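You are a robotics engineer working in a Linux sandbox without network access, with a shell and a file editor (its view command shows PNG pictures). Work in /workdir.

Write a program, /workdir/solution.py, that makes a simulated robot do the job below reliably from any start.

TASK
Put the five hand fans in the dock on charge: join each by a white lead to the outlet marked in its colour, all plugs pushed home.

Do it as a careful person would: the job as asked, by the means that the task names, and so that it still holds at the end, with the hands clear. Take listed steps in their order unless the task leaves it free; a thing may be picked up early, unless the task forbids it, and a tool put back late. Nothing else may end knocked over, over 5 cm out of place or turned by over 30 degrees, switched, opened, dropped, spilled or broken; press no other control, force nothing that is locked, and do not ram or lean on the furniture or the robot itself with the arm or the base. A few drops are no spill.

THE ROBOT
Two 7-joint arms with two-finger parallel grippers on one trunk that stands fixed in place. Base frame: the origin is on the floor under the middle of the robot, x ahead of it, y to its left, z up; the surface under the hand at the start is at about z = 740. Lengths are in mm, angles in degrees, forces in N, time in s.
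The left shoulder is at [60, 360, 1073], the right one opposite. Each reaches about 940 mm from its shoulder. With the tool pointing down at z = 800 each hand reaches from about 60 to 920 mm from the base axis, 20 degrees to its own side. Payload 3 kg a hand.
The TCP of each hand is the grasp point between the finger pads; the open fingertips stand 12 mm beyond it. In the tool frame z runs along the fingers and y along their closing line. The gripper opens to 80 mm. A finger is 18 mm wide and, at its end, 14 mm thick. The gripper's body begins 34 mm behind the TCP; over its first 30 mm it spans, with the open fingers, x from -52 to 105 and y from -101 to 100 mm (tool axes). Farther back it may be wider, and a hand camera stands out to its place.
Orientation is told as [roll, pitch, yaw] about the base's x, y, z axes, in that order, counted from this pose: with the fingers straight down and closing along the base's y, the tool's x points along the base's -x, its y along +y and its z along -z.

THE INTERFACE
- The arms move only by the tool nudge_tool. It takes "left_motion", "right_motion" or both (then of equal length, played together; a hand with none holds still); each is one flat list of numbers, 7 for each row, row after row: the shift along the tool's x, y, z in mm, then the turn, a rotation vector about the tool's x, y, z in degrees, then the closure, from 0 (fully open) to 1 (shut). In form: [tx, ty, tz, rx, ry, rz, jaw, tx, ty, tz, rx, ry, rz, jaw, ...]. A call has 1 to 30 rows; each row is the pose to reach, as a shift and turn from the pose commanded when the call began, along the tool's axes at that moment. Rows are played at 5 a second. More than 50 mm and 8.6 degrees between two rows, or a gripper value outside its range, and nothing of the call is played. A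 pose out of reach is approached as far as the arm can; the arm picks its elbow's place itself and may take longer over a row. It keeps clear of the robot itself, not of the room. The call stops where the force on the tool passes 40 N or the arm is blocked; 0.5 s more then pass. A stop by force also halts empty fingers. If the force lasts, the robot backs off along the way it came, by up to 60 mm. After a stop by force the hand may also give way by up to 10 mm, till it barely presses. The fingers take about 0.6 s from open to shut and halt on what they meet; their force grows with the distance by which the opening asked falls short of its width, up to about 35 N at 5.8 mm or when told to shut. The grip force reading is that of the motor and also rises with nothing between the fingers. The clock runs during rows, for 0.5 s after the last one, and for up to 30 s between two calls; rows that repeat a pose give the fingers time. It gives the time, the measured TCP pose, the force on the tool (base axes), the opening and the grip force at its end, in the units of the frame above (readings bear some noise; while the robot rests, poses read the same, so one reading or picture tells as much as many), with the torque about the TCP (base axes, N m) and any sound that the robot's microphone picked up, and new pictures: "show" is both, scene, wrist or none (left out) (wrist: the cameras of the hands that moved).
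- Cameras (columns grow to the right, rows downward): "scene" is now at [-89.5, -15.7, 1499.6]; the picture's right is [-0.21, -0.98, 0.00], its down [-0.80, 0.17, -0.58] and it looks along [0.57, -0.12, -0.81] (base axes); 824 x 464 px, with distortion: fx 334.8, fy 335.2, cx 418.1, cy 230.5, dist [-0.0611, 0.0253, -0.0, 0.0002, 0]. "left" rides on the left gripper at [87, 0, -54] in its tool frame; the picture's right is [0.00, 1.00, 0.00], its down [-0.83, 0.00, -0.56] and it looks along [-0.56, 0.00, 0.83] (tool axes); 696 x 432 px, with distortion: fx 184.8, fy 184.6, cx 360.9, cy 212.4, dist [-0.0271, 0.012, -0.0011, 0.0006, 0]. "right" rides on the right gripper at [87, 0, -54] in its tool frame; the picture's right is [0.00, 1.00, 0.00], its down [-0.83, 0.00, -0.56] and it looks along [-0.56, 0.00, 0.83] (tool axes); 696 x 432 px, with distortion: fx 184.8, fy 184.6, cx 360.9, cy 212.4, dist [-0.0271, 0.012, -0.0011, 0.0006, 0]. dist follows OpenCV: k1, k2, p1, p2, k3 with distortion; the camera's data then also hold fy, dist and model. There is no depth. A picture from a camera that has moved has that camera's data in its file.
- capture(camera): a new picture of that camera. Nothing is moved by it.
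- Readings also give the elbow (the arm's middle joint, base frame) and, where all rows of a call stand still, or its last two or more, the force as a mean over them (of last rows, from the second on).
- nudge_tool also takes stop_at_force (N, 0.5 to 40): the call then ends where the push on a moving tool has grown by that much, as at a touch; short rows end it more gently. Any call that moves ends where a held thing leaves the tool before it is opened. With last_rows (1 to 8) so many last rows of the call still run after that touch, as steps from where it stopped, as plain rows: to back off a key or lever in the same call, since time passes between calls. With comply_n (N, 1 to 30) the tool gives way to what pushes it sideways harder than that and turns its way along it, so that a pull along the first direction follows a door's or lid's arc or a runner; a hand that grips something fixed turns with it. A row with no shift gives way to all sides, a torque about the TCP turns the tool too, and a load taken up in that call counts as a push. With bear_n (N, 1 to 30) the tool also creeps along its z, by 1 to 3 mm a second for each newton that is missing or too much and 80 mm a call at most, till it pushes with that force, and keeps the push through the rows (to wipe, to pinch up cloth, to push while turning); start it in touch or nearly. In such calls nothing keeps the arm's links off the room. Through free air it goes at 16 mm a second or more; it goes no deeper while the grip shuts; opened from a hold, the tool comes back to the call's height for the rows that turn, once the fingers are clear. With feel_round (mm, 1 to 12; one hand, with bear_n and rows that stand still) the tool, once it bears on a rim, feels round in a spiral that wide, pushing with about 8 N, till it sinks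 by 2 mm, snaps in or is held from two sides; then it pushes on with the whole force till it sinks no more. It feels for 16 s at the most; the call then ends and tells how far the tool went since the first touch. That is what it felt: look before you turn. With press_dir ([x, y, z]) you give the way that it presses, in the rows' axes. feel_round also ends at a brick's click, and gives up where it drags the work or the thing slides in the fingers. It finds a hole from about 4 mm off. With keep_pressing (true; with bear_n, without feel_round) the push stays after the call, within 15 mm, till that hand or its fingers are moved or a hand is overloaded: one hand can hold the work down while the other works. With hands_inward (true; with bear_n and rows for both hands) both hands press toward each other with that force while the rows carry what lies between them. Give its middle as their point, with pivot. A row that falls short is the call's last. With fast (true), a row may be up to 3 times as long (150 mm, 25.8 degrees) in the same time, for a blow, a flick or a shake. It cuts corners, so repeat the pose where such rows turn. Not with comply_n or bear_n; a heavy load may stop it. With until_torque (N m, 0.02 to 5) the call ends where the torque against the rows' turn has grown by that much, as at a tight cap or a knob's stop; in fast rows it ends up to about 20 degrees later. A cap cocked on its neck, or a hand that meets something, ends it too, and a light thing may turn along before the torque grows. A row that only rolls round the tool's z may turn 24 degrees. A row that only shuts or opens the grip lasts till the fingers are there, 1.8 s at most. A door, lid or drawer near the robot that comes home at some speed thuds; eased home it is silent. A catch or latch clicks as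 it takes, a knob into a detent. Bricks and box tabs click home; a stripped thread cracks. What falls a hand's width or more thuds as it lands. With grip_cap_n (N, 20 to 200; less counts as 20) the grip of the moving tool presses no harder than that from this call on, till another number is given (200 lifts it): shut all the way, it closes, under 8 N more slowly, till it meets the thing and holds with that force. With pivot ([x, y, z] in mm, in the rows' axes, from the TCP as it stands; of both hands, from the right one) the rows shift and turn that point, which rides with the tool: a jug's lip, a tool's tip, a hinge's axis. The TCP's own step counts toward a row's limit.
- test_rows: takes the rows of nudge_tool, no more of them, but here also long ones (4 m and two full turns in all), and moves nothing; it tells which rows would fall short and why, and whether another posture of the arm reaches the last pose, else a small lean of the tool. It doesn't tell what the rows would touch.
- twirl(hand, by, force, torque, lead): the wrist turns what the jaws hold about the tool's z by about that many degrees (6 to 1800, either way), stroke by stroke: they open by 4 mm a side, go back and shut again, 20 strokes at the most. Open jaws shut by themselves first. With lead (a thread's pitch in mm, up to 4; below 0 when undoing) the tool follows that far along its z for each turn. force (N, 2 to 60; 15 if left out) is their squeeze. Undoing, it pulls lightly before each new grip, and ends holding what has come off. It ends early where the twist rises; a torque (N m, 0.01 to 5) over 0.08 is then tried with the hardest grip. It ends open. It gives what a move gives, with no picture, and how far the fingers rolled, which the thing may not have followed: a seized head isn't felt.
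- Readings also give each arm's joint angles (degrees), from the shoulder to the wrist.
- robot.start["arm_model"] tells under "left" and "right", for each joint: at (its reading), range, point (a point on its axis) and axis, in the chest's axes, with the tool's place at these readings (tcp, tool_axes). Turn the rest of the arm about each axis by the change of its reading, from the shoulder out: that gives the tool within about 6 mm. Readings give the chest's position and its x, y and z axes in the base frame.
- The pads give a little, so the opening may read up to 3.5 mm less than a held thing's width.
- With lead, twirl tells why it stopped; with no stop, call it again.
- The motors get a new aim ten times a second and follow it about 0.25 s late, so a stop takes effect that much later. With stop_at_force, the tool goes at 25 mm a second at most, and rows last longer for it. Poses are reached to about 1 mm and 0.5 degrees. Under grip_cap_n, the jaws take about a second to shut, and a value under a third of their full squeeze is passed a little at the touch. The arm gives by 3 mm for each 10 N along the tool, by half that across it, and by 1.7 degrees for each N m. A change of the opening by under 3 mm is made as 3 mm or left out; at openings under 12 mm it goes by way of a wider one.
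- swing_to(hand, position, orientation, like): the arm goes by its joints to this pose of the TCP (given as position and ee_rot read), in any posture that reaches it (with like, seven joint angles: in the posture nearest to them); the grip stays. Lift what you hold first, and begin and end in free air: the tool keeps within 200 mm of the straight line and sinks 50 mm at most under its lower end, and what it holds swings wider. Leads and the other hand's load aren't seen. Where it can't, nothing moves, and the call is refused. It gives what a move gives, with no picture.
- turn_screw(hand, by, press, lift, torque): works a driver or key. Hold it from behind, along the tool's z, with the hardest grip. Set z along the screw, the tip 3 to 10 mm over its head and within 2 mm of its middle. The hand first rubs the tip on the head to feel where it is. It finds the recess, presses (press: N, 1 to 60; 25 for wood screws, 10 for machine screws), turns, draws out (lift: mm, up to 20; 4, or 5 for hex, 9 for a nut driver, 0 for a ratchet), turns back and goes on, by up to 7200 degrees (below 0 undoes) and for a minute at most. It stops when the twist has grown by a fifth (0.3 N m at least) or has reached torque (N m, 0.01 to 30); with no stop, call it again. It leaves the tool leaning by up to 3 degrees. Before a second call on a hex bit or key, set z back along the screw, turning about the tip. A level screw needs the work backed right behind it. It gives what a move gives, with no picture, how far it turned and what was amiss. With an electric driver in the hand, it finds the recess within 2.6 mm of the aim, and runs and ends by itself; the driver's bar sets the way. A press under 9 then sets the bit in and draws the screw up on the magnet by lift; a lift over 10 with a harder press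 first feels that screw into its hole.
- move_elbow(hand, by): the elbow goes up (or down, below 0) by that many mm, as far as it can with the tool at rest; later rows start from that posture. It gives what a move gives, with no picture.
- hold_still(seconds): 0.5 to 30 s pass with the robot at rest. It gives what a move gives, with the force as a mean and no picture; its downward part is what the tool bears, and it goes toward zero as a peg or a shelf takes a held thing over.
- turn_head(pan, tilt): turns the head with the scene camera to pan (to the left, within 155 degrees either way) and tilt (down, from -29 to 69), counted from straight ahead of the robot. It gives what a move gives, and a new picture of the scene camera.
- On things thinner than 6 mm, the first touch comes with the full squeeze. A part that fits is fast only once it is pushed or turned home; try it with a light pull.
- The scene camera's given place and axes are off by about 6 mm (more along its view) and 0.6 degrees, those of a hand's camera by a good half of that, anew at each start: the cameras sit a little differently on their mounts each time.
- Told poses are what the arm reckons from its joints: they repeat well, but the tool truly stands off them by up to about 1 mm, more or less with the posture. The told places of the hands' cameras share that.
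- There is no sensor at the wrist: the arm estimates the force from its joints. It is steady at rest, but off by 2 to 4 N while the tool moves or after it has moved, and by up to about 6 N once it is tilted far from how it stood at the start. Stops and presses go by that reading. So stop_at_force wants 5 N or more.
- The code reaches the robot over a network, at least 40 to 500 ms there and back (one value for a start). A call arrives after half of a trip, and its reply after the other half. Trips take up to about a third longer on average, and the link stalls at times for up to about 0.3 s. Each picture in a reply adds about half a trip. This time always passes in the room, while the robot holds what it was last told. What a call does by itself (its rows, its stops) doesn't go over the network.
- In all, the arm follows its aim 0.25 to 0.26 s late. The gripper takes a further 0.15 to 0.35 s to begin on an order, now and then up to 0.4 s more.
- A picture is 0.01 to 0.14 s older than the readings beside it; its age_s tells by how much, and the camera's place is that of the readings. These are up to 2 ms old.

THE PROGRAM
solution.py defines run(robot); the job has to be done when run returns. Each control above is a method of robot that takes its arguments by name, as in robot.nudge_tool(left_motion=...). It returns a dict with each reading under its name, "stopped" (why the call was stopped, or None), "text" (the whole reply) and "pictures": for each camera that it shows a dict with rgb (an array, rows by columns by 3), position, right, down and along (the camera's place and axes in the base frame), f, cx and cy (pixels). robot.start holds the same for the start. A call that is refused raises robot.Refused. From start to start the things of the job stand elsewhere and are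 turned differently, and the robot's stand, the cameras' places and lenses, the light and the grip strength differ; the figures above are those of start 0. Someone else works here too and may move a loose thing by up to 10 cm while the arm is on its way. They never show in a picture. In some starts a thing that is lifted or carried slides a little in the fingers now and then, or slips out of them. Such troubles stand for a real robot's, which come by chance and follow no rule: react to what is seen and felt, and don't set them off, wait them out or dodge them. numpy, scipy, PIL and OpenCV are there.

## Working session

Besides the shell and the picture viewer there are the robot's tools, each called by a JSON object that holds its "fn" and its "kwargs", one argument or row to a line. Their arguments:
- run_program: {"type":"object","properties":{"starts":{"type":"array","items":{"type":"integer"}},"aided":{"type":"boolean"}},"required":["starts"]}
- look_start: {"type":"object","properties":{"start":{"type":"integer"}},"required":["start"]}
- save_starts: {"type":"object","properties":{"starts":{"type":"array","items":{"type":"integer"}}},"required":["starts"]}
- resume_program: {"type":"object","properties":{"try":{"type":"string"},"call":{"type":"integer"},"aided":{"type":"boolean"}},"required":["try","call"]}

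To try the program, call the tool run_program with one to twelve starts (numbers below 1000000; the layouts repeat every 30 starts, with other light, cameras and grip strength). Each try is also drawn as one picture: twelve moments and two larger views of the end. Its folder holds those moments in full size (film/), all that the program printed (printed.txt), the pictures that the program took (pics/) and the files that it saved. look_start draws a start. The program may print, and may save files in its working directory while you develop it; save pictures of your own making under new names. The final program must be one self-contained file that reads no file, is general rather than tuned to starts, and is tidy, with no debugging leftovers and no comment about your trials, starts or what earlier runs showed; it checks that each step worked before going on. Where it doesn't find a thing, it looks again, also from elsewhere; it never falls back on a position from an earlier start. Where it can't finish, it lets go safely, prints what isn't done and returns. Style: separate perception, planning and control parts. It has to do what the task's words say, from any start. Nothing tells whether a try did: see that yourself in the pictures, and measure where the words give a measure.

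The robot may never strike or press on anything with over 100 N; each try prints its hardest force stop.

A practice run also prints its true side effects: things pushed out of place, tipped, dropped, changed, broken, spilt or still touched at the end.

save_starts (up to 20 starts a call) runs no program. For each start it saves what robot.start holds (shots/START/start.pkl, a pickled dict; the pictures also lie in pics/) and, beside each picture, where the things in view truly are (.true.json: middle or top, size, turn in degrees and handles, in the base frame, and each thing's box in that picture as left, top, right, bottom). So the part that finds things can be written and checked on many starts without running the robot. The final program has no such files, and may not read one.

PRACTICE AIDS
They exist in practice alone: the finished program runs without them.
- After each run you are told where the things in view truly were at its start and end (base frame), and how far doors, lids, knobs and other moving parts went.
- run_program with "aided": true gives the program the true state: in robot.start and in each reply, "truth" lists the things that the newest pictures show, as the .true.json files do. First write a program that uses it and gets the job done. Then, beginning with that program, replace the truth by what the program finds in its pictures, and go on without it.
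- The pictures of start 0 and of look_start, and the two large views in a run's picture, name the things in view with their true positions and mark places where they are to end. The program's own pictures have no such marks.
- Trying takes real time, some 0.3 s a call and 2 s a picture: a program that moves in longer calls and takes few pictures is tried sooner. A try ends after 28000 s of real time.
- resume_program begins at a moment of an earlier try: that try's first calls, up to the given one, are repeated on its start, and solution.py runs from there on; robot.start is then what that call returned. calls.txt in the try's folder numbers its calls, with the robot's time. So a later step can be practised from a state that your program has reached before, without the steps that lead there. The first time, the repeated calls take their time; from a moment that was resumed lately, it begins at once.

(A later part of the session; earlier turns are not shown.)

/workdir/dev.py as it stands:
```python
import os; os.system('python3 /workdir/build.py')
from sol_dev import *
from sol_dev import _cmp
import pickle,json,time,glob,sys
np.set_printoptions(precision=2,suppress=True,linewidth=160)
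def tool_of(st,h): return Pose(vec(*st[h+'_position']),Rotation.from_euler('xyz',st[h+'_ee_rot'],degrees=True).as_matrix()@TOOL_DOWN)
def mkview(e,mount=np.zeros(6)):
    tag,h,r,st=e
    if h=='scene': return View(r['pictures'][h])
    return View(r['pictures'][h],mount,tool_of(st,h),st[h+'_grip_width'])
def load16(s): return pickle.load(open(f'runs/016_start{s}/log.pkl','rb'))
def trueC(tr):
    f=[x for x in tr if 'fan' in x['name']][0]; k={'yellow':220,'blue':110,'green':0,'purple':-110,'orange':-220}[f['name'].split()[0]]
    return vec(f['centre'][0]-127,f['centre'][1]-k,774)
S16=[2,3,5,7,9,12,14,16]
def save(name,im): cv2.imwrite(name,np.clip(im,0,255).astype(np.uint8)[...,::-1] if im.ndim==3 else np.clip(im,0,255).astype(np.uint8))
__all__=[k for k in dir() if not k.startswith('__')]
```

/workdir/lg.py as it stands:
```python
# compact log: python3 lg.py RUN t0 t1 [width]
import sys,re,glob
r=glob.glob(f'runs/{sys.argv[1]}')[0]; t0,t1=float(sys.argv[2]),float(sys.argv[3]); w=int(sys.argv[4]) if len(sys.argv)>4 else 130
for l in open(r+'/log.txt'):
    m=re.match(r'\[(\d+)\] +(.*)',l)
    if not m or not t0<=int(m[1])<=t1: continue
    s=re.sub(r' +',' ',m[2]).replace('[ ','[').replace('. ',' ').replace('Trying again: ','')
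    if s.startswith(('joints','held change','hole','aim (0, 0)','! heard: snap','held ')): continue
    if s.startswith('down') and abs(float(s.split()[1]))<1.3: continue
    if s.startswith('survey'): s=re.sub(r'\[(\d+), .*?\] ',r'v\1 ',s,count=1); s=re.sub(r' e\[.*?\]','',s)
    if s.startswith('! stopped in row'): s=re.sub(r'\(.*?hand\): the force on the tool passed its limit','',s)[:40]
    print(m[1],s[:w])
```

```bash
cd /workdir && cat src/h_job.py | grep -v "#DBG" | sed -n 1,420p
```

```text
# ============================================================================
# The job
# ============================================================================

TABLE_GUESS = 740.0
PARKING = vec(400, 560, 1060)
# (yaw, tilt, the camera's place in the dock's frame) for the left hand; mirrored for the right.
CALIBRATION_VIEWS = [(0, -34, (0, 0, 190)), (0, 10, (-10, 60, 170)), (0, 45, (-110, 0, 125)),
                     (-55, 0, (-50, 85, 160)), (-110, -15, (10, 70, 175))]
SURVEY_PLACES = [(-45, -130, 215), (-120, -20, 200), (-45, 90, 215), (-120, 200, 200), (-30, 310, 205)]
FAR_SURVEY_PLACE = (-100, 440, 200)
# The camera's place and the tool's tilt.
DOCK_VIEWS = [(-90, -100, 175, 10), (10, -60, 230, -15), (-60, 0, 195, 0), (10, 60, 230, -15), (-90, 100, 175, 10)]
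LOOSE_OPENING = 10.0        # hides little of a picture and still can't shut on a cord
SURVEY_REACH = 130.0        # how far past the robot's middle a hand's camera goes
ROUNDS = 4
STEPS_PER_PLUG = 14
MOST_SETBACKS = 22          # in the whole job
FEELING_FORCE, PUSH_FORCE = 15.0, 28.0      # a firm push beside the hole would turn the plug in the fingers
TRIALS_PER_HOLE = 32
LEANS = (0, -5, 4, -10, 8, -15, 12, -20)     # with which a plug is pushed that sticks part way


class Job:
    def __init__(self, robot):
        self.robot = robot
        self.arms = {hand: Arm(robot, hand) for hand in SIDE}
        self.working = None             # the arm that is over the table
        self.rough_dock = None          # the dock's frame as the head's camera has it
        self.leads = []                 # the unfinished leads as last seen
        self.lead = None                # the one of them that is being worked on
        self.seated = set()             # (shape, fan) of each plug that is home
        self.all_setbacks = 0
        self.begin_plug()

    def begin_plug(self):
        self.setbacks = self.spreads = self.rolls = self.scrapes_in_a_row = self.carries_in_a_row = 0
        self.hitch_ruled_out = False
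        self.tried_places = []          # (point, radius) where a plug has been laid down
        self.tried_grasps = []          # where the cord has been reached for
        self.approached = None          # (hand, station) of the grasp that is under way
        self.blocked = []               # such grasps in the course of which an arm didn't get through

    # ---- arms

    def park(self, arm):
        arm.withdraw(PARKING * (1, arm.side, 1))

    def take_over(self, hand):
        """Get the other arm out of the way, and this one ready over the table."""
        arm = self.arms[hand]
        if self.working not in (None, arm):
            self.park(self.working)
        elif self.working is arm:
            along = np.clip(arm.side * arm.dock.frame.local(arm.station.p)[1], 0, 300)
            arm.withdraw(arm.dock.frame.apply((-80, arm.side * along, 220)))
        self.working = arm
        return arm

    def route(self, arm, goal):
        """Stations that lead up, over everything, and to the place above goal."""
        height = (arm.dock.table if arm.dock else TABLE_GUESS) + TRAVEL_HEIGHT
        rise = [arm.station.at_height(height)] if arm.station.p[2] < height - 25 else []
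        return rise + [goal if goal.p[2] > height - 25 else goal.at_height(height)]

    def look_from(self, arm, station):
        arm.move(*self.route(arm, station), station)
        return arm.look()

    # ---- the dock

    def find_dock(self):
        best = (None, 0.0)
        for pan, tilt in ((0, 54), (-18, 50), (18, 50), (0, 40)):
            view = View(self.robot.turn_head(pan=pan, tilt=tilt)["pictures"]["scene"])
            best = max(best, locate_dock(view, TABLE_GUESS), key=lambda found: found[1])
            if best[1] > 2.7:
                break
        return best[0]

    def measure_dock(self, arm):
        rough = self.rough_dock
        for attempt in range(3):
            frame, views = rough.nudged(vec(-15 * attempt, 20 * attempt * arm.side, 0, 0, 0, 0)), []
            for yaw, tilt, place in CALIBRATION_VIEWS:
                place = frame.apply(vec(*place) * (1, arm.side, 1))
                views.append(self.look_from(arm, camera_station(place, heading(frame.R[:, 0]) + yaw * arm.side, tilt)))
                if len(views) == 1:
                    rough, _ = locate_labels(views[0], rough)
                    frame = frame if attempt else rough
            result = calibrate(views, rough)
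            if result:
                arm.mount, arm.dock = result
                return
        raise Setback("the dock could not be measured")

    def check_dock(self):
        """Strike off the plugs that no longer stand in their holes."""
        arm = self.take_over(self.working.hand)
        views = self.dock_views(arm, arm.dock.frame.p)
        for shape, fan in list(self.seated):
            if gone_from(views, shape, self.hole(arm, shape, fan), arm.dock.frame.R[:, 0]):
                print(f"The {shape.name} plug of fan {fan + 1} from the left has come out.")
                self.seated.remove((shape, fan))
        self.leads = [lead for lead in self.leads if lead.socket is None or self.half_done(self.fan_of(lead))]
        self.leads += [Lead(socket=arm.dock.sockets[fan]) for fan in range(len(ROW))
                       if self.half_done(fan) and fan not in map(self.fan_of, self.leads)]
        for arm in self.arms.values():
            arm.heard.clear()

    def half_done(self, fan):
        return (SMALL, fan) in self.seated and (LARGE, fan) not in self.seated

    def fan_of(self, lead):
        """The fan that a lead is plugged into, or None."""
        if lead.socket is None:
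            return None
        return np.argmin(np.linalg.norm(self.working.dock.sockets - lead.socket, axis=1))

    def hole(self, arm, shape, fan):
        return arm.dock.sockets[fan] if shape is SMALL else arm.dock.outlets[arm.dock.outlet_of_fan[fan]]

    # ---- the table

    def survey_views(self, arm, places):
        arm.opening = LOOSE_OPENING
        farthest = -SURVEY_REACH - arm.side * arm.dock.frame.p[1]
        places = [arm.dock.frame.apply((x, max(y, farthest) * arm.side, z)) for x, y, z in places]
        if np.linalg.norm(places[-1] - arm.station.p) < np.linalg.norm(places[0] - arm.station.p):
            places.reverse()
        return [self.look_from(arm, camera_station(place, arm.dock.yaw)) for place in places]

    def dock_views(self, arm, place):
        """Pictures of the dock, from above and from the front, round this place in its row."""
        arm.opening = LOOSE_OPENING
        middle = arm.side * max(arm.side * arm.dock.frame.local(place)[1], -60 - arm.side * arm.dock.frame.p[1])
        return [self.look_from(arm, camera_station(arm.dock.frame.apply((x, middle + y, z)), arm.dock.yaw, tilt))
                for x, y, z, tilt in DOCK_VIEWS]

    def take_stock(self, arm, views):
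        """Find the plugs in these pictures of the table and regroup the leads."""
        survey = Survey(views, arm.dock, obstacles(arm.dock, [self.hole(arm, *key) for key in self.seated]))
        self.leads = find_leads(survey, self.leads, len(self.lacking(LARGE)))
        return survey

    def overview(self):
        """Look over the whole table with both hands, each of which first measures the dock."""
        views = []
        for hand in SIDE:
            arm = self.take_over(hand)
            if not arm.dock:
                self.measure_dock(arm)
            views += self.survey_views(arm, SURVEY_PLACES[1:] + [FAR_SURVEY_PLACE] * bool(self.seated))
        edge = self.take_stock(arm, views).front_edge()
        for arm in self.arms.values():
            arm.dock.edge = edge if np.isinf(arm.dock.edge) else arm.dock.edge

    def survey(self, arm):
        """Look over this arm's part of the table, from other places after a setback, and find the lead in hand."""
        places = np.array(SURVEY_PLACES) + [(0, 0, 0), (-25, 40, 0), (25, -40, 0)][self.setbacks % 3]
        outermost = max([arm.side * arm.dock.frame.local(p.pose.p)[1] for p in self.lead.plugs], default=0)
        if outermost > 340 or self.setbacks > 1:
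            places = np.vstack([places, FAR_SURVEY_PLACE])
        survey = self.take_stock(arm, self.survey_views(arm, places))
        same = [lead for lead in self.leads if lead.socket is self.lead.socket]
        if not same:
            self.leads.append(self.lead)
            raise Setback("no lead is in sight")
        self.lead = min(same, key=lambda lead: unlike(lead, self.lead) + 40 * (not lead.small) + 0.01 * sum(
            np.linalg.norm(lead.plugs[0].pose.p - old.pose.p) for old in self.lead.plugs if lead.plugs))
        for lead in self.leads:
            if lead.socket is not None and lead.large:
                lead.lane = find_lane(survey, lead.large, lead.socket)
        return survey

    # ---- handling plugs on the table

    def approach(self, arm, plug, station, opening):
        """Look from above a station and come down close over it. Returns the plug as seen there, and the station
        moved with it."""
        arm.opening, self.approached = opening, (arm.hand, station)
        arm.go(*self.route(arm, station), station.shifted(45 * UP), step=32)
        view = arm.look()
        seen = plug_at(view, plug)
        if not seen:
            raise Setback(f"the {plug.shape.name} plug is no longer where it was")
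        return seen, arm.close_in(station.following(plug.pose, seen.pose), (16,))

    def untried(self, arm, grasp):
        """Whether this grasp is unlike those that the arm couldn't see through."""
        return not any(hand == arm.hand and np.linalg.norm(station.p - grasp.station.p) < 25
                       and np.linalg.norm(station.angles - grasp.station.angles) < 40 for hand, station in self.blocked)

    def best_grasps(self, arm, plug, relief, limit, leans=(0, -15, 15)):
        """The best grasp from above under this cost, the best with the hand the other way round, and the best of
        those that lean otherwise."""
        kinds = {}
        for grasp in upright_grasps(arm.hand, plug, relief, leans):
            if grasp.cost < limit and self.untried(arm, grasp):
                kinds.setdefault(faces_tip(grasp.station, plug), {}).setdefault(grasp.station.tilt, grasp)
        return [grasp for rank in itertools.zip_longest(*[kind.values() for kind in kinds.values()])
                for grasp in rank if grasp]

    def lower(self, arm, station, beyond=0.0):
        """Go down to a station, or a little beyond, till something is felt. Returns the height above the station."""
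        for height, step in ((4.0, 4.0), (-beyond, 1.5)):
            if arm.station.p[2] > station.p[2] + height and arm.move(station.shifted(height * UP), step=step,
                                                                     rest=int(height <= 0), stop_at_force=6.0):
                break
        return arm.pose.p[2] - station.p[2]

    def touch_down(self, arm, station, beyond=0.0):
        """Go down till something is felt, and lift the fingers just enough to open or shut without scraping."""
        self.lower(arm, station, beyond)
        arm.move(arm.station.shifted(0.8 * UP), rest=0)

    def take(self, arm, plug, station):
        """From just above the leaning grasp, touch the table and shut. Returns the plug in tool axes."""
        gap = self.lower(arm, station, 2.5)
        gap = gap if gap < 1.5 else self.lower(arm, station, 2.5)
        if gap > 2.5:
            raise Setback("the hand met something above the table")
        arm.shut()
        if not arm.holds_flat(plug.shape, 0.9):
            raise Setback(f"the fingers didn't shut cleanly on the {plug.shape.name} plug")
        arm.taken_at = arm.station
        held = arm.pose.inverse() @ lying(plug.shape, plug.pose.p, arm.station.yaw + 180,
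                                          arm.pose.p[2] - fingertip_depth(GRASP_TILT) - max(gap - 0.7, 0))
        return Plug(plug.shape, Pose(held.p * (1, 0, 1), TOOL_DOWN @ turn(0, GRASP_TILT, 0) @ turn(0, 0, 180)))

    def let_go(self, arm):
        """Open a little and draw the fingers back along themselves."""
        arm.taken_at, arm.way_back = None, []
        arm.open(min(arm.width + 9, FULL_OPENING))
        arm.move(arm.station.shifted(-32 * arm.aim.R[:, 2] + 6 * UP), step=12, rest=0)

    def can_insert(self, arm, way, grasp, hole):
        """Whether the arm can go this way to a leaning grasp, and on from there to the hole."""
        over = Station(hole + (-10, 0, 90), arm.dock.yaw, 20)
        return arm.can_follow(*way, grasp, *low_way(grasp, over), over)

    def plan_carry(self, arm, survey, lead, plug, hole, limit, avoid):
        """The best grasp under this cost and a resting place, both in reach: (grasp, place, lift), or None."""
        grasps = self.best_grasps(arm, plug, Relief(survey, self.leads, plug), limit)[:2]
        if not grasps:
            return None
        relief = Relief(survey, self.leads, plug, with_own_cord=False)
        places = resting_places(arm.hand, plug, lead, relief, (arm.dock.edge + 26, 60), hole, self.tried_places + avoid)
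        places = [place for cost, place in places[:8] if cost < places[0][0] + 40 + 20 * self.setbacks]
        for grasp, place in itertools.product(grasps, places):
            start, end = grasp.station, grasp.station.following(plug.pose, place)
            leaning = leaning_station(arm.hand, Plug(plug.shape, place), relief.table)
            if faces_tip(start, plug) and abs(end.yaw - leaning.yaw) > 90:
                continue
            lift = carrying_height(grasp, end, place.R[:, 0], relief)
            way = carrying_way(start, end, place.R[:, 0], lift, lead, arm.dock)
            if arm.can_follow(*self.route(arm, start), start, *way, leaning.shifted(40 * UP), leaning):
                return grasp, place, lift
        return None

    def grip(self, arm, plug, grasp):
        """Take a plug from above. Returns it as seen just before."""
        seen, start = self.approach(arm, plug, grasp.station, grasp.opening)
        if self.lower(arm, start) > 4.0:
            raise Setback("the fingers met something above the table")
        if arm.shut() < 5:
            raise Setback(f"the fingers missed the {plug.shape.name} plug")
        arm.taken_at, self.scrapes_in_a_row = arm.station, 0
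        return seen

    def carry(self, arm, lead, plug, grasp, place, lift):
        """Take a plug from above and set it down, still in the fingers."""
        seen = self.grip(arm, plug, grasp)
        end = arm.station.following(seen.pose, place)
        end = end.at_height(max(end.p[2] + place.p[2] - seen.pose.p[2], arm.dock.table + fingertip_depth(end.tilt)))
        plug.pose = place
        self.tried_places.append((place.p, 30.0))
        arm.go(*carrying_way(arm.station, end, plug.axis, lift, lead, arm.dock), step=22, rest=0)
        if arm.width < 5:
            raise Setback(f"the {plug.shape.name} plug slipped out of the fingers")
        self.touch_down(arm, end)
        arm.taken_at = None

    def roll_over(self, arm, plug, relief):
        """Twist a cord that keeps its plug on edge, each time the other way, so that the plug falls flat."""
        self.rolls += 1
        for grasp, angle in itertools.product(self.best_grasps(arm, plug, relief, CLEAN, (0,)), (85, 68, 50)):
            roll = angle * (-1) ** (self.rolls + (not faces_tip(grasp.station, plug)))
            way = rolling_way(grasp.station, plug, roll, relief)
            if way and arm.can_follow(*self.route(arm, grasp.station), grasp.station, *way):
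                self.grip(arm, plug, grasp)
                *aloft, down = [station.shifted((arm.station.p - grasp.station.p) * (1, 1, 0)) for station in way]
                arm.go(*aloft, within=10, step=12)
                self.lower(arm, down)
                arm.move(arm.station.shifted(2 * UP))
                arm.taken_at = None
                arm.open(plug.shape.body[1] + 3)
                clear = arm.station.shifted(40 * UP)
                arm.move(clear, replace(clear, roll=0.0).shifted(60 * UP), step=12, rest=0)
                return True
        return False

    def regrasp(self, arm, plug, relief):
        """Change from the upright to the leaning grasp, with the loosened fingers keeping the plug in line.

        The hand follows a plug that its cord pushes out of them."""
        station = leaning_station(arm.hand, plug, relief.table)
        arm.open(plug.shape.body[1] + (4 if arm.width > plug.shape.body[1] - 2 else 9))     # room to fall flat
        arm.go(*leaning_over(arm.station, station, relief.table), stop_at_force=14.0)
        for _ in range(4):
            view = arm.look()
            plug = plug_near(view, plug, arm.dock)
            if not plug or plug.roll > 25:
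                break
            along, aside, _ = (leaning_station(arm.hand, plug, relief.table).p - station.p) @ turn(0, 0, station.yaw)
            askew = abs(wrap(heading(-plug.axis) - station.yaw))
            if abs(along) < 6 and abs(aside) < (arm.opening - plug.shape.body[1]) / 2 + 1 and askew < 22:
                station = station.shifted(along * direction(station.yaw))
                if abs(along) > 2:
                    arm.go(station.shifted(2.5 * UP), step=3)
                return self.take(arm, plug, station)
            grasp = leaning_grasp(arm.hand, plug, relief)
            if not grasp or abs(grasp.station.yaw - station.yaw) > 45:
                break
            station = grasp.station
            arm.open(max(grasp.opening, arm.opening))
            arm.go(station.shifted(2.5 * UP), step=5, stop_at_force=14.0)
        self.let_go(arm)
        return None

    def scrape(self, arm, plug, relief):
        """Move a plug sideways with a fingertip, if there is a stroke that helps and is in reach."""
        for start, shift in scrapes(arm.hand, plug, relief)[:60:6]:
            if arm.can_follow(*self.route(arm, start), start, start.shifted(shift)):
                self.scrapes_in_a_row += 1
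                if self.lower(arm, self.approach(arm, plug, start, 0.0)[1]) > 5.0:
                    raise Setback("the fingers met something above the plug")
                arm.move(arm.station.shifted(shift), step=3, stop_at_force=12.0)
                arm.move(arm.station.shifted(30 * UP - 0.2 * shift), step=12, rest=0)
                plug.pose = plug.pose.shifted(shift)
                return True
        return False

    def cord_of(self, arm, survey, shape):
        """The plug in question, and its cord in space from there on, with the evidence for each point.

        The cord is followed from the other end if the plug isn't in sight."""
        plug, tether, dock = self.lead.plug(shape), self.lead.socket, arm.dock
        if not (self.lead.plugs or tether is not None):
            raise Setback("the lead isn't in sight")
        views = survey.pictures
        if not plug or dock.frame.local(plug.tail)[0] > -45:
            views = views + self.dock_views(arm, self.lead.plugs[0].tail if self.lead.plugs else tether)
        if plug:
            return plug, *follow_cord(views, dock, plug.tail, -plug.axis, 190)
        if tether is None:
            start, way = self.lead.plugs[0].tail, -self.lead.plugs[0].axis
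        else:
            start, way = tether + 33 * UP, UP
        cord, evidence = (part[::-1] for part in follow_cord(views, dock, start, way, CORD_LENGTH))
        others = [self.hole(arm, *key) for key in self.seated if key[1] != self.fan_of(self.lead)]
        if any(np.linalg.norm(cord[:30] - hole - 45 * UP, axis=1).min() < 25 for hole in others):
            raise Setback(f"the {shape.name} plug's cord can't be told from one that is plugged in")
        outward = heading(cord[0] - cord[8])
        plug = Plug(shape, lying(shape, cord[0] + 20 * direction(outward), outward, dock.table))
        return plug, cord[:38], evidence[:38]

    def plan_haul(self, arm, survey, shape, hole):
        """A grasp on the cord near this plug, a resting place and the way there, all in reach; or None."""
        plug, cord, evidence = self.cord_of(arm, survey, shape)
        relief = Relief(survey, self.leads, plug, with_own_cord=False)
        avoid = self.tried_places + [(other.pose.p, 55.0) for other in {plug, *survey.plugs}]
        grasps = cord_grasps(arm.hand, cord, evidence, Relief(survey, self.leads))
        shunned = [(point, 12.0) for point in self.tried_grasps] + [
            (self.hole(arm, *key) + 35 * UP, 55.0) for key in self.seated]
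        grasps = [g for g in grasps if all(np.linalg.norm(g.station.p - point) > radius for point, radius in shunned)]
        limits = (60 + 10 * self.setbacks, 100, CORD_LENGTH if self.lead.socket is None else 0)
        for grasp in next(filter(None, ([g for g in grasps if g.slack <= limit] for limit in limits)), [])[:40:8]:
            k = int(grasp.slack / CORD_STEP)
            for _, place in resting_places(arm.hand, plug, self.lead, relief, (arm.dock.edge + 45, -65), hole, avoid,
                                           CORD_LENGTH - 60 - grasp.slack)[:12]:
                way = hauling_way(arm.hand, grasp, plug, cord[k] - cord[k - 2], place, relief, self.lead.socket)
                if way and arm.can_follow(*self.route(arm, grasp.station), grasp.station, *way):
                    return grasp, place, way
        return None

    def haul(self, arm, survey, shape, hole):
        """Lift a plug that can't be seen or got at by its cord, and lay it down in the open."""
        plan = self.plan_haul(arm, survey, shape, hole)
        if not plan:
            return False
        grasp, place, way = plan
        self.tried_grasps.append(grasp.station.p)
        arm.opening = grasp.opening
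        arm.go(*self.route(arm, grasp.station), grasp.station.shifted(45 * UP), step=32)
        self.touch_down(arm, arm.close_in(grasp.station, (16,)), 2.0)
        width = arm.shut(gently=True)
        if not 1.0 < width < 7.5:
            raise Setback("the fingers missed the cord")
        self.tried_places.append((place.p, 30.0))
        self.scrapes_in_a_row = 0
        arm.move(*way, step=5, stop_at_force=8.0)
        self.let_go(arm)
        return True

    def plan_layout(self, arm, plug, relief, stages, places, bare, turned=False):
        """A way, all in reach, to lift a lead by this plug and to lay it out on one of these places; or None.

        relief is the table as it is, and bare the table without the lead."""
        for grasp in self.best_grasps(arm, plug, relief, CLEAN, (0, -15, 15, -32, 32)):
            approach = self.route(arm, grasp.station) + [grasp.station]
            for small, large in places if arm.can_follow(*approach, grasp.station.shifted(70 * UP)) else []:
                ends = (small, large) if plug.shape is SMALL else (large, small)
                way = spreading_way(arm.hand, grasp.station, plug, stages, *ends, plug.on_edge != turned, bare)
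                if arm.can_follow(*approach, *way):
                    return Layout(plug, grasp, way, small, large)
        return None
```

```bash
cd /workdir && python3 lg.py 069_start197 326 460 220 | head -80; python3 vv.py 069_start197 2 1 - 50 56 57 58
```

```text
328 survey 4 v45 7 plugs; 
328 tether [-90 142.] 0.65
328 tether [-50 194.] 0.4
328 lane [16.1 146 -15.4] 0.88
328 leads *[- -90,142 d16] [-61,-207 -100,-206 d9c] [8,-227 -29,-229 d12c] [-12,202 -49,194 d19c]
328 leaning False 0.0 -0.01 0.46
328 carry large 0.0 [329.6 181.8 753.6] [-177.1 0 0 ] [287.9 189.7 744.9] -30.0
345 close 50 l[331 182 745.] h-177 r0 p-0 s0.73 e[0.9 -0.6 -1.3] tilt90
351 grip 16.2
353 ! left hand out of reach, approached as far as the arm can: row 6 (row 6: the arm would meet the robot's body; short by 4.0 mm and 0.0 degrees)
354 ! left hand out of reach, approached as far as the arm can: row 1 (row 1: joint 4 at its end (1 is at the shoulder); short by 20.0 mm and 0.0 degrees)
354 stopped out of reach [1.4 0.4 -1.2]
354 SETBACK the left arm didn't get through.
354 ! left hand out of reach, approached as far as the arm can: row 1 (row 1: joint 4 at its end (1 is at the shoulder); short by 18.0 mm and 0.0 degrees)
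385 survey 5 v51 7 plugs; 
385 tether [-102 146.] 0.68
385 tether [-50 194.] 0.5
385 lane [13.1 142.3 -1.8] 0.79
385 leads *[- -101,146 d27] [-62,-207 -99,-206 d10c] [7,-227 -30,-229 d10c] [-12,203 -49,193 d15c]
385 leaning False 0.02 0.01 0.45
385 carry large 1.2 [318.2 186.1 755.5] [34.7 -15 0 ] [318 219.6 744.9] -15.0
400 close 56 l[318 186 745.] h-146 r0 p0 s0.81 e[-1.3 -0.4 -1.3] tilt90
406 grip 16.2
424 caged 57 l[313 219 745.] h-179 r0 p-0 s0.62 e[-0.4 -0.4 0.7] tilt84
430 grip 15.7
430 transfer 0 6 [-130 97 -34.]
441 aim (0.5, 0.0, 0)
444 push [-0.3 -0 6.6] [-0.8 0.1 2.7] False 15.7
447 sweep [0 1 0.]
448 down 5.6 [0.5 -0.7 1.7]
448 aim (0.5, 0.0, 0)
451 push [0.3 0.4 5.7] [-2.1 0.7 -1.7] False 15.7
454 sweep [-0 -1 -0.]
458 aim (0.5, 0.0, 0)
```

```bash
cd /workdir && cat src/h_job.py | grep -v "#DBG" | sed -n 420,780p
```

```text
    def lay_out(self, arm, lead, layout, stations):
        arm.go(*stations, within=25, step=16, rest=0)
        lead.small, lead.large, lead.cord = Plug(SMALL, layout.small, 0.5), Plug(LARGE, layout.large, 0.5), None
        self.carries_in_a_row = 0
        self.let_go(arm)

    def spread(self, arm, survey, hole, by=None):
        """Lift the lead by a plug till it hangs free of coils and twists, and lay it out straight."""
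        lead = self.lead
        if lead.socket is not None or self.spreads >= 4:
            return False
        bare, foot = Relief(survey, self.leads).without(lead.plugs, lead.cord), lifting_foot(arm.dock, lead)
        places = straight_places(arm.hand, bare, hole, self.tried_places)
        for plug in [by] if by else lead.plugs[::-1 if self.spreads % 3 < 2 else 1]:
            stages = [(0.65 * plug.pose.p + 0.35 * foot, 125), (foot, 250), (foot, HANGING_HEIGHT)]
            layout = self.plan_layout(arm, plug, Relief(survey, self.leads, plug), stages, places, bare,
                                      turned=self.spreads == 1 and lead.plugs[0].on_edge)
            if layout:
                self.spreads += 1
                self.grip(arm, plug, layout.grasp)
                self.tried_places.append((layout.small.p, 30.0))
                self.lay_out(arm, lead, layout, layout.way)
                return True
        return False

    def unhitch(self, arm, survey, hole):
        """Where the lead lies deep in another, and under that one's front leg, either might hook the other when it
        is lifted. That leg is laid aside; then this lead comes free by its large plug, or the other by its small."""
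        lead, other = self.lead, not self.hitch_ruled_out and entangled_with(self.lead, self.leads)
        crossing = other and other.large and len(lead.plugs) == 2 and first_crossing(survey, lead.small, other.large)
        if not crossing:
            return False
        plug, relief = other.large, Relief(survey, self.leads, other.large)
        stations = [camera_station(crossing[0] + (x, y, 140), arm.dock.yaw, 0)
                    for x, y in ((-40, -55), (0, 0), (-40, 55), (-90, 0))]
        views = [self.look_from(arm, clear_of(relief, station)) for station in stations]
        for grasp in self.best_grasps(arm, plug, relief, 2 * CLEAN) if lies_under(views, *crossing) else []:
            for place, way in unfolding_ways(arm.hand, grasp.station, plug, lead.small, relief):
                tried = any(np.linalg.norm(place.p - point) < radius for point, radius in self.tried_places)
                if not tried and arm.can_follow(*self.route(arm, grasp.station), grasp.station, *way):
                    self.grip(arm, plug, grasp)
                    self.approached = None
                    self.tried_places.append((place.p, 50.0))
                    arm.go(*way, within=75, step=12, rest=0)
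                    arm.move(arm.station.at_height(way[-1].p[2]), step=12, rest=0)
                    plug.pose, other.cord, self.hitch_ruled_out = place, None, True
                    self.let_go(arm)
                    if not self.spread(self.take_over(arm.hand), survey, hole, by=lead.large):
                        self.lead = other
                    return True
        self.hitch_ruled_out = True
        return False

    def pick(self, arm, survey, plug, hole):
        """Get the plug into the leaning grasp and return it in tool axes; or, where that can't be done yet, move it
        or a plug that is in its way, and return None."""
        relief = Relief(survey, self.leads, plug)
        grasp = leaning_grasp(arm.hand, plug, relief)
        if (grasp and self.untried(arm, grasp)
                and self.can_insert(arm, self.route(arm, grasp.station), grasp.station, hole)):
            return self.take(arm, *self.approach(arm, plug, grasp.station, grasp.opening))
        partly_hidden = len(self.lead.plugs) < 2      # its other plug may hang over the table's edge
        if (partly_hidden or self.carries_in_a_row >= 2) and self.spread(arm, survey, hole):
            return None
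        twisted = plug.on_edge and (self.lead.socket is not None or self.spreads > 1)
        if twisted and self.rolls < min(2 * self.carries_in_a_row, 6) and self.roll_over(arm, plug, relief):
            return None
        may_scrape = self.scrapes_in_a_row < 3 and not plug.on_edge
        plan = self.plan_carry(arm, survey, self.lead, plug, hole, CLEAN, [])
        if not plan and (may_scrape and self.scrape(arm, plug, relief) or self.spread(arm, survey, hole)
                         or self.clear_away(arm, survey, plug, hole) or self.haul(arm, survey, plug.shape, hole)):
            return None
        plan = plan or self.plan_carry(arm, survey, self.lead, plug, hole, np.inf, [])
        if not plan:
            raise Setback(f"the {plug.shape.name} plug can't be got at")
        relief = Relief(survey, self.leads, plug, with_own_cord=False)
        self.carries_in_a_row += 1
        self.carry(arm, self.lead, plug, *plan)
        leaning = leaning_station(arm.hand, plug, relief.table)
        if faces_tip(arm.station, plug) and self.can_insert(arm, [], leaning, hole):
            return self.regrasp(arm, plug, relief)
        self.let_go(arm)
        return None

    def clear_away(self, arm, survey, plug, hole):
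        """Carry off a plug that keeps the fingers from this one, if there is one that can be taken."""
        for lead, other in [(lead, other) for lead in self.leads for other in lead.plugs if other is not plug]:
            if np.linalg.norm(other.pose.p - plug.pose.p) > 65:
                continue
            grasps = upright_grasps(arm.hand, plug, Relief(survey, self.leads, plug).without([other]))
            plan = any(grasp.cost < CLEAN + 4 for grasp in grasps) and self.plan_carry(
                arm, survey, lead, other, hole if lead is self.lead else None, CLEAN, [(plug.pose.p, 85.0)] * 2)
            if plan:
                self.carry(arm, lead, other, *plan)
                self.let_go(arm)
                return True
        return False

    # ---- plugging in

    def check_hold(self, arm, view, held):
        if not arm.holds_flat(held.shape):
            raise Setback(f"the {held.shape.name} plug has turned in the fingers or slipped out")
        seen = plug_in_fingers(view, Plug(held.shape, arm.pose @ held.pose))
        pose = arm.pose.inverse() @ seen.pose
        return Plug(held.shape, pose) if seen.score > 0.3 else held

    def check_hole(self, arm, view, hole):
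        """The hole, moved sideways to where the picture that shows the held plug has it."""
        frame = Pose(hole, arm.dock.frame.R)
        aside = find_middle(view, frame, (-22, 6), 20.0)
        return frame.apply((0, aside, 0)) if abs(aside) < 2.6 else hole

    def push(self, arm, start, mouth, force=PUSH_FORCE):
        """Push straight down from start. Returns how far the hand then is below mouth, and ahead of it."""
        arm.move(start.at_height(mouth.p[2] - 20), step=1.3, stop_at_force=max(force - max(arm.force[2], 0), 6))
        drift, _, height = (arm.pose.p - mouth.p) @ arm.dock.frame.R
        if arm.force[2] > 10:
            arm.move(arm.station.shifted(0.25 * arm.force[2] * UP), step=2)
        return -height, drift

    def work_home(self, arm, held, hole, lean, depth, drift):
        """Drive home a plug that sticks part way, leaning it against the way that each push drives the hand.

        A plug snaps in some way before it is home. If the hand goes deeper without that, or far forward, the plug is
        turning in the fingers, and more pushing would only kink its cord."""
        shape, tried, since_snap = held.shape, [lean] * int(depth < 4.5), 0
        for _ in range(9):
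            since_snap += arm.snapped
            if arm.snapped and (depth > shape.tip[0] - 0.9 or since_snap > 4):
                return
            if not arm.snapped and (depth > shape.tip[0] + 1.3 or abs(drift) > 3.2):
                return
            wanted = lean + 2.5 * drift * (abs(drift) > 1.2) - 1
            lean = min(LEANS, key=lambda other: abs(other - wanted) + 7 * tried.count(other))
            tried.append(lean)
            mouth = leaning_mouth(hole, held, arm.dock, lean)
            arm.move(mouth.shifted(-depth * UP), step=1.0, stop_at_force=14.0)
            depth, drift = self.push(arm, arm.station, mouth)

    def sweep(self, arm, mouth, side):
        """Brush a cord off the hole with the held plug's tip, coming from this side."""
        start, end = mouth.shifted(13 * side + 1.5 * UP), mouth.shifted(-6 * side + 1.5 * UP)
        arm.go(start.shifted(9 * UP), step=4)
        if self.lower(arm, start) < 1.2:
            arm.move(end, step=2, stop_at_force=6.0)

    def transfer(self, arm, survey, held, hole):
        """Bring the held plug upright over its hole."""
        start, over = arm.station, insertion_station(hole, held, arm.dock, 70)
        near = replace(over, tilt=25.0).shifted(10 * UP)
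        landing = landing_place(Relief(survey, self.leads).without(self.lead.plugs, self.lead.cord), hole)
        ways = transfer_ways(start, near, self.lead, arm.dock, landing)
        way = next((way for way in ways if arm.can_follow(*way, near)), ways[-1])
        if held.shape is SMALL and way is not ways[-1]:
            yaw = arm.dock.yaw
            self.lead.large = Plug(LARGE, lying(LARGE, landing + 35 * direction(yaw), yaw + 180, arm.dock.table), 0.5)
        arm.go(start.shifted(25 * UP + 6 * unit(over.p - start.p)), step=10, rest=0)
        if arm.move(*way, near, step=16 if held.shape is SMALL else 28, rest=0) not in (None, OUT_OF_REACH):
            raise Setback(f"the {held.shape.name} plug didn't get to its hole")
        arm.way_back = [near, *way[:-3:-1]]
        clear = over.shifted(vec(-62, 0, 5))
        arm.ease_wrist(over, over.shifted(-100 * UP), clear, clear.shifted(100 * UP))

    def find_hole(self, arm, held, hole):
        """Feel round till the held plug's tip goes in. Returns (place, lean, depth, drift) after a firm push."""
        forward, left, _ = arm.dock.frame.R.T
        misses, sides, face = [], [left, -left, -forward], 0.3
        while len(misses) < TRIALS_PER_HOLE and arm.holds_flat(held.shape):
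            x, y, lean = next_trial(misses)
            place = hole + x * forward + y * left
            mouth = leaning_mouth(place, held, arm.dock, lean)
            depth, drift = self.push(arm, arm.close_in(mouth, (4, 2.5)), mouth, FEELING_FORCE)
            touched = (x + drift, y + (arm.pose.p - mouth.p) @ left)
            if arm.snapped or depth > face + 0.9:
                depth, drift = self.push(arm, arm.station, mouth)
                if arm.snapped or depth > face + 1.9:
                    return place, lean, depth, drift
            arm.go(arm.station.shifted((max(depth, 0) + 4) * UP), step=3, rest=0)
            if held.shape is SMALL and depth > -1.3 and fan_lifted(arm.look(), Pose(hole, arm.dock.frame.R)):
                return place, lean, *self.push(arm, arm.station, mouth)      # the tip is wedged in the socket
            if depth < -1.3 and sides:
                self.sweep(arm, mouth, sides.pop(0))
            else:
                misses.append(np.clip(touched, (x - 1, y - 1), (x + 1, y + 1)))
                face = max(depth, -1.0)
        return None

    def plug_in(self, arm, held, hole):
        shape, view = held.shape, arm.look()
        held, hole = self.check_hold(arm, view, held), self.check_hole(arm, view, hole)
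        arm.close_in(leaning_mouth(hole, held, arm.dock, 0), (22, 9))
        arm.heard.discard("snap")
        entry = self.find_hole(arm, held, hole)
        if entry:
            self.work_home(arm, held, *entry)
        if not arm.snapped:
            raise Setback(f"the {shape.name} plug didn't go into its hole")
        self.let_go(arm)
        arm.move(arm.station.shifted(-60 * arm.aim.R[:, 2] + 10 * UP), step=20, rest=0)

    # ---- one fan

    def recover(self, arm):
        """Lay back what the fingers hold, and get clear."""
        if arm.taken_at and arm.width > 5:
            if arm.way_back:
                arm.move(arm.station.at_height(arm.way_back[0].p[2]), *arm.way_back, step=20, rest=0)
            arm.move(*self.route(arm, arm.taken_at), arm.taken_at.shifted(14 * UP), step=20)
            self.touch_down(arm, arm.taken_at, 1.0)
        self.let_go(arm)

    def advance(self, arm, fan, shape, failures):
        """Look at the table and do the next thing that brings this fan's plug nearer to its hole."""
        self.approached = None
        survey, hole = self.survey(arm), self.hole(arm, shape, fan)
        plug = self.lead.plug(shape)
        if self.unhitch(arm, survey, hole):
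            return
        if failures >= (3 if plug else 1) and (self.spread(arm, survey, hole) or self.haul(arm, survey, shape, hole)):
            return
        if not plug:
            raise Setback(f"the {shape.name} plug isn't in sight")
        held = self.pick(arm, survey, plug, hole)
        if held:
            self.transfer(arm, survey, held, hole)
            if shape is LARGE and "pop" in arm.heard:
                raise Setback("a plug has come out")
            self.plug_in(arm, held, hole)
            self.seated.add((shape, fan))

    def hand_for(self, fan, shape, other):
        """The hand on the side of the plug or its fan, or else the other one."""
        plug, dock = self.lead.plug(shape), self.working.dock
        offset = dock.frame.local(plug.pose.p)[1] if plug else 0.0
        handier = -plug.axis[1] if plug and shape is SMALL else self.working.side
        side = offset if abs(offset) > 190 else ROW[fan] or handier
        other = other and (not plug or abs(plug.pose.p[1]) < 260)
        return "left" if (side > 0) != other else "right"

    def seat(self, fan, shape):
        self.begin_plug()
        in_a_row = 0
        for _ in range(STEPS_PER_PLUG):
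            try:
                if any("pop" in arm.heard for arm in self.arms.values()):
                    self.check_dock()
                if shape is LARGE and not self.half_done(fan):
                    break
                arm = self.take_over(self.hand_for(fan, shape, self.setbacks % 5 > 2))
                self.advance(arm, fan, shape, in_a_row)
                in_a_row = 0
            except Setback as setback:
                print(f"Trying again: {setback}.")
                if isinstance(setback, Blocked) and self.approached:
                    self.blocked.append(self.approached)
                self.recover(self.working)
                self.setbacks, self.all_setbacks, in_a_row = self.setbacks + 1, self.all_setbacks + 1, in_a_row + 1
                if self.all_setbacks == MOST_SETBACKS:
                    raise Setback("too much has gone wrong") from setback
            if (shape, fan) in self.seated:
                return True
            if in_a_row == 6:
                break
        return False

    def connect(self, fan):
        dock = self.working.dock
        if (SMALL, fan) in self.seated:
            self.lead = next(lead for lead in self.leads if self.fan_of(lead) == fan)
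        else:
            free = [lead for lead in self.leads if lead.socket is None]
            if not free:
                return
            self.lead = lead_for(fan, self.lacking(SMALL), free, dock)
            if not self.seat(fan, SMALL):
                return
            self.lead.small, self.lead.cord, self.lead.socket = None, None, dock.sockets[fan]
        if self.seat(fan, LARGE):
            self.leads.remove(self.lead)

    # ---- all fans

    def lacking(self, shape):
        return [fan for fan in range(len(ROW)) if (shape, fan) not in self.seated]

    def work(self):
        for arm in self.arms.values():
            self.park(arm)
        self.rough_dock = self.find_dock()
        for _ in range(ROUNDS):
            fans = self.lacking(LARGE)
            if not fans:
                break
            self.overview()
            while fans:
                fan = next_fan(fans, self.working.dock)
                self.connect(fan)
                fans.remove(fan)
            self.check_dock()

    def finish(self):
        """Get the hands clear and tell what is left undone."""
        if self.working:
            if self.working.width < LOOSE_OPENING - 2 or self.working.taken_at:
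                self.recover(self.working)
            with contextlib.suppress(Setback):
                self.park(self.working)
        for shape in (SMALL, LARGE):
            for fan in self.lacking(shape):
                print(f"Not done: the {shape.name} plug for fan {fan + 1} from the left isn't home.")


def run(robot):
    job = Job(robot)
    try:
        job.work()
    except Setback as setback:
        print(f"Stopping: {setback}.")
    finally:
        job.finish()
```

View /workdir/v/m.png

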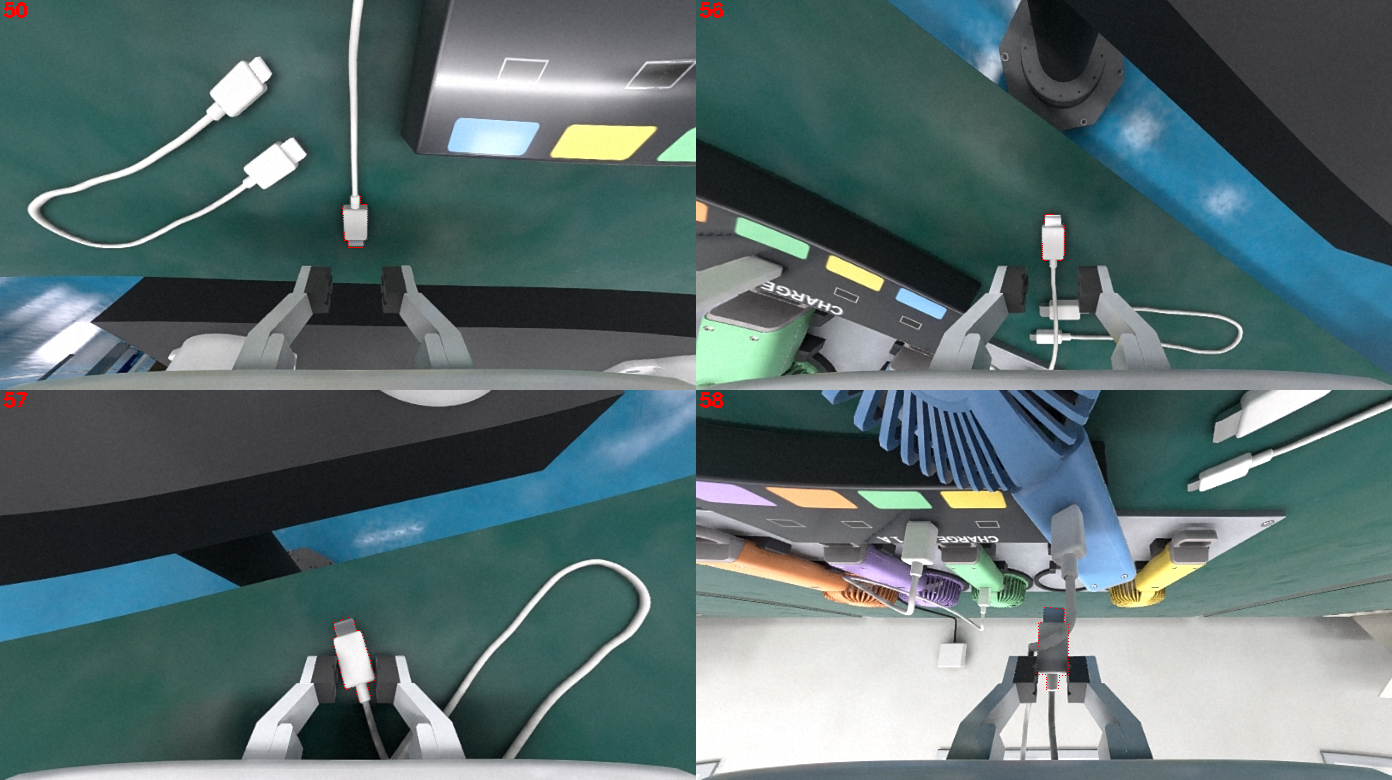

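```bash
cd /workdir && ls 069_start197 runs/069_start197 2>/dev/null | head; f=$(ls -d 069_start197 runs/069_start197 2>/dev/null | head -1); awk '{print}' $f/calls.txt | grep -n "" | awk -F: '{print}' | grep -E " (40[0-9]|41[0-9]|42[0-9]|43[0-9])\.[0-9]" | cut -c1-220 | head -40; grep -n "def transfer_ways" -A48 src/f_plan.py; grep -n "def low_way" -A16 src/f_plan.py; grep -n "def ease_wrist" -A25 src/g_ctl.py
```

```text
runs/069_start197:
calls.txt
dbg.pkl
film
film.png
log.txt
pics
printed.txt
solution.py
255:255 400.1 s nudge_tool
256:256 400.1 s capture
257:257 401.6 s nudge_tool
258:258 403.0 s nudge_tool
259:259 404.4 s nudge_tool
260:260 406.0 s nudge_tool
261:261 413.0 s nudge_tool
262:262 414.0 s nudge_tool
263:263 415.4 s nudge_tool
264:264 416.2 s nudge_tool
265:265 416.3 s test_rows
266:266 422.2 s nudge_tool
267:267 424.4 s nudge_tool
268:268 424.5 s capture
269:269 426.5 s nudge_tool
270:270 428.0 s nudge_tool
271:271 429.6 s nudge_tool
272:272 429.7 s test_rows
273:273 430.9 s nudge_tool
274:274 435.5 s nudge_tool
275:275 436.5 s nudge_tool
276:276 436.5 s test_rows
277:277 438.1 s nudge_tool
278:278 438.2 s test_rows
279:279 438.3 s capture
280:280 439.8 s nudge_tool
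544:def transfer_ways(start, over, lead, dock, landing):
545-    """The ways by which a plug of this lead can go from a leaning grasp to over its hole, best first."""
546-    if lead.socket is not None:
547-        return arching_ways(start, over, lead, dock) + [low_way(start, over)]
548-    foot = lifting_foot(dock, lead)
549-    return [dangling_way(start, over, landing + share * (foot - landing), landing) for share in (1, 0.5, 0)] + [
550-        low_way(start, over)]
551-
552-
553-def next_fan(fans, dock):
554-    """Middle fans first, and none whose large plug would stand where the camera must go for a later one."""
555-    def blocks(fan):
556-        outlet = ROW[dock.outlet_of_fan[fan]] * OUTLET_PITCH
557-        return any(abs(outlet - ROW[other] * FAN_PITCH) < 30 for other in fans if other != fan)
558-    return min(fans, key=lambda fan: (blocks(fan), abs(ROW[fan]), fan))
559-
560-
561-def lead_for(fan, fans, leads, dock):
562-    """Of the leads that fall to this fan's side when all are shared out along the row, the one farthest in front."""
563-    places = dock.frame.local([lead.middle for lead in leads])
564-    doubts = [(lead.doubt + 150 * (len(lead.plugs) < 2)) ** 2 for lead in leads]
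565-    cost = (places[:, 1] - FAN_PITCH * ROW[fans, None]) ** 2 + doubts
566-    cost[fans.index(fan)] -= 1e7
567-    shares = [j for i, j in zip(*linear_sum_assignment(cost)) if np.sign(ROW[fans[i]]) == np.sign(ROW[fan])]
568-    return leads[min(shares, key=lambda j: dock.frame.local([plug.pose.p for plug in leads[j].plugs])[:, 0].mean())]
540:def low_way(start, over):
541-    return [start.shifted(100 * UP + 26 * unit(over.p - start.p))]
542-
543-
544-def transfer_ways(start, over, lead, dock, landing):
545-    """The ways by which a plug of this lead can go from a leaning grasp to over its hole, best first."""
546-    if lead.socket is not None:
547-        return arching_ways(start, over, lead, dock) + [low_way(start, over)]
548-    foot = lifting_foot(dock, lead)
549-    return [dangling_way(start, over, landing + share * (foot - landing), landing) for share in (1, 0.5, 0)] + [
550-        low_way(start, over)]
551-
552-
553-def next_fan(fans, dock):
554-    """Middle fans first, and none whose large plug would stand where the camera must go for a later one."""
555-    def blocks(fan):
556-        outlet = ROW[dock.outlet_of_fan[fan]] * OUTLET_PITCH
152:    def ease_wrist(self, goal, *stations):
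153-        """Go to goal in a posture from which the further stations are in reach. If need be the wrist is taken round
154-        first: the hand leans back, turns aside, leans forward again and turns back."""
155-        cord_side = np.copysign(1, self.taken_at.yaw - goal.yaw)
156-        detours = [[]] + [[replace(goal, tilt=tilt), replace(goal, tilt=tilt, yaw=goal.yaw + swing),
157-                           replace(goal, yaw=goal.yaw + swing)]
158-                          for tilt in (10, -15) for swing in cord_side * vec(40, 70, -40, -70, 100, -100)]
159-        for further in (stations, stations, stations[:1]):
160-            detour = next((way for way in detours if self.can_follow(*way, goal, *further)), None)
161-            debug("ease", detour and detour[1].angles, self.reply[self.hand + "_joint angles"]) if detour != [] else 0  #DBG
162-            if detour is not None and not self.move(*detour, goal, step=16, rest=2) and self.can_follow(*further):
163-                return
164-        self.go(goal, step=16, rest=2)
165-
166-    def look(self):
167-        reply = self.robot.capture(camera=self.hand)
168-        view = View(reply["pictures"][self.hand], self.mount, self.pose, self.width)
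169-        debug_view(self, reply, view)  #DBG
170-        return view
171-
172-    def _swing(self, place):
173-        like = [-self.side * heading(place - self.shoulder), -20, 0, 145, 0, 58, 0]
174-        try:
175-            self._note(self.robot.swing_to(hand=self.hand, position=[float(v) for v in place],
176-                                           orientation=[0.0, 0.0, 0.0], like=[float(v) for v in like]))
177-        except self.robot.Refused:
```

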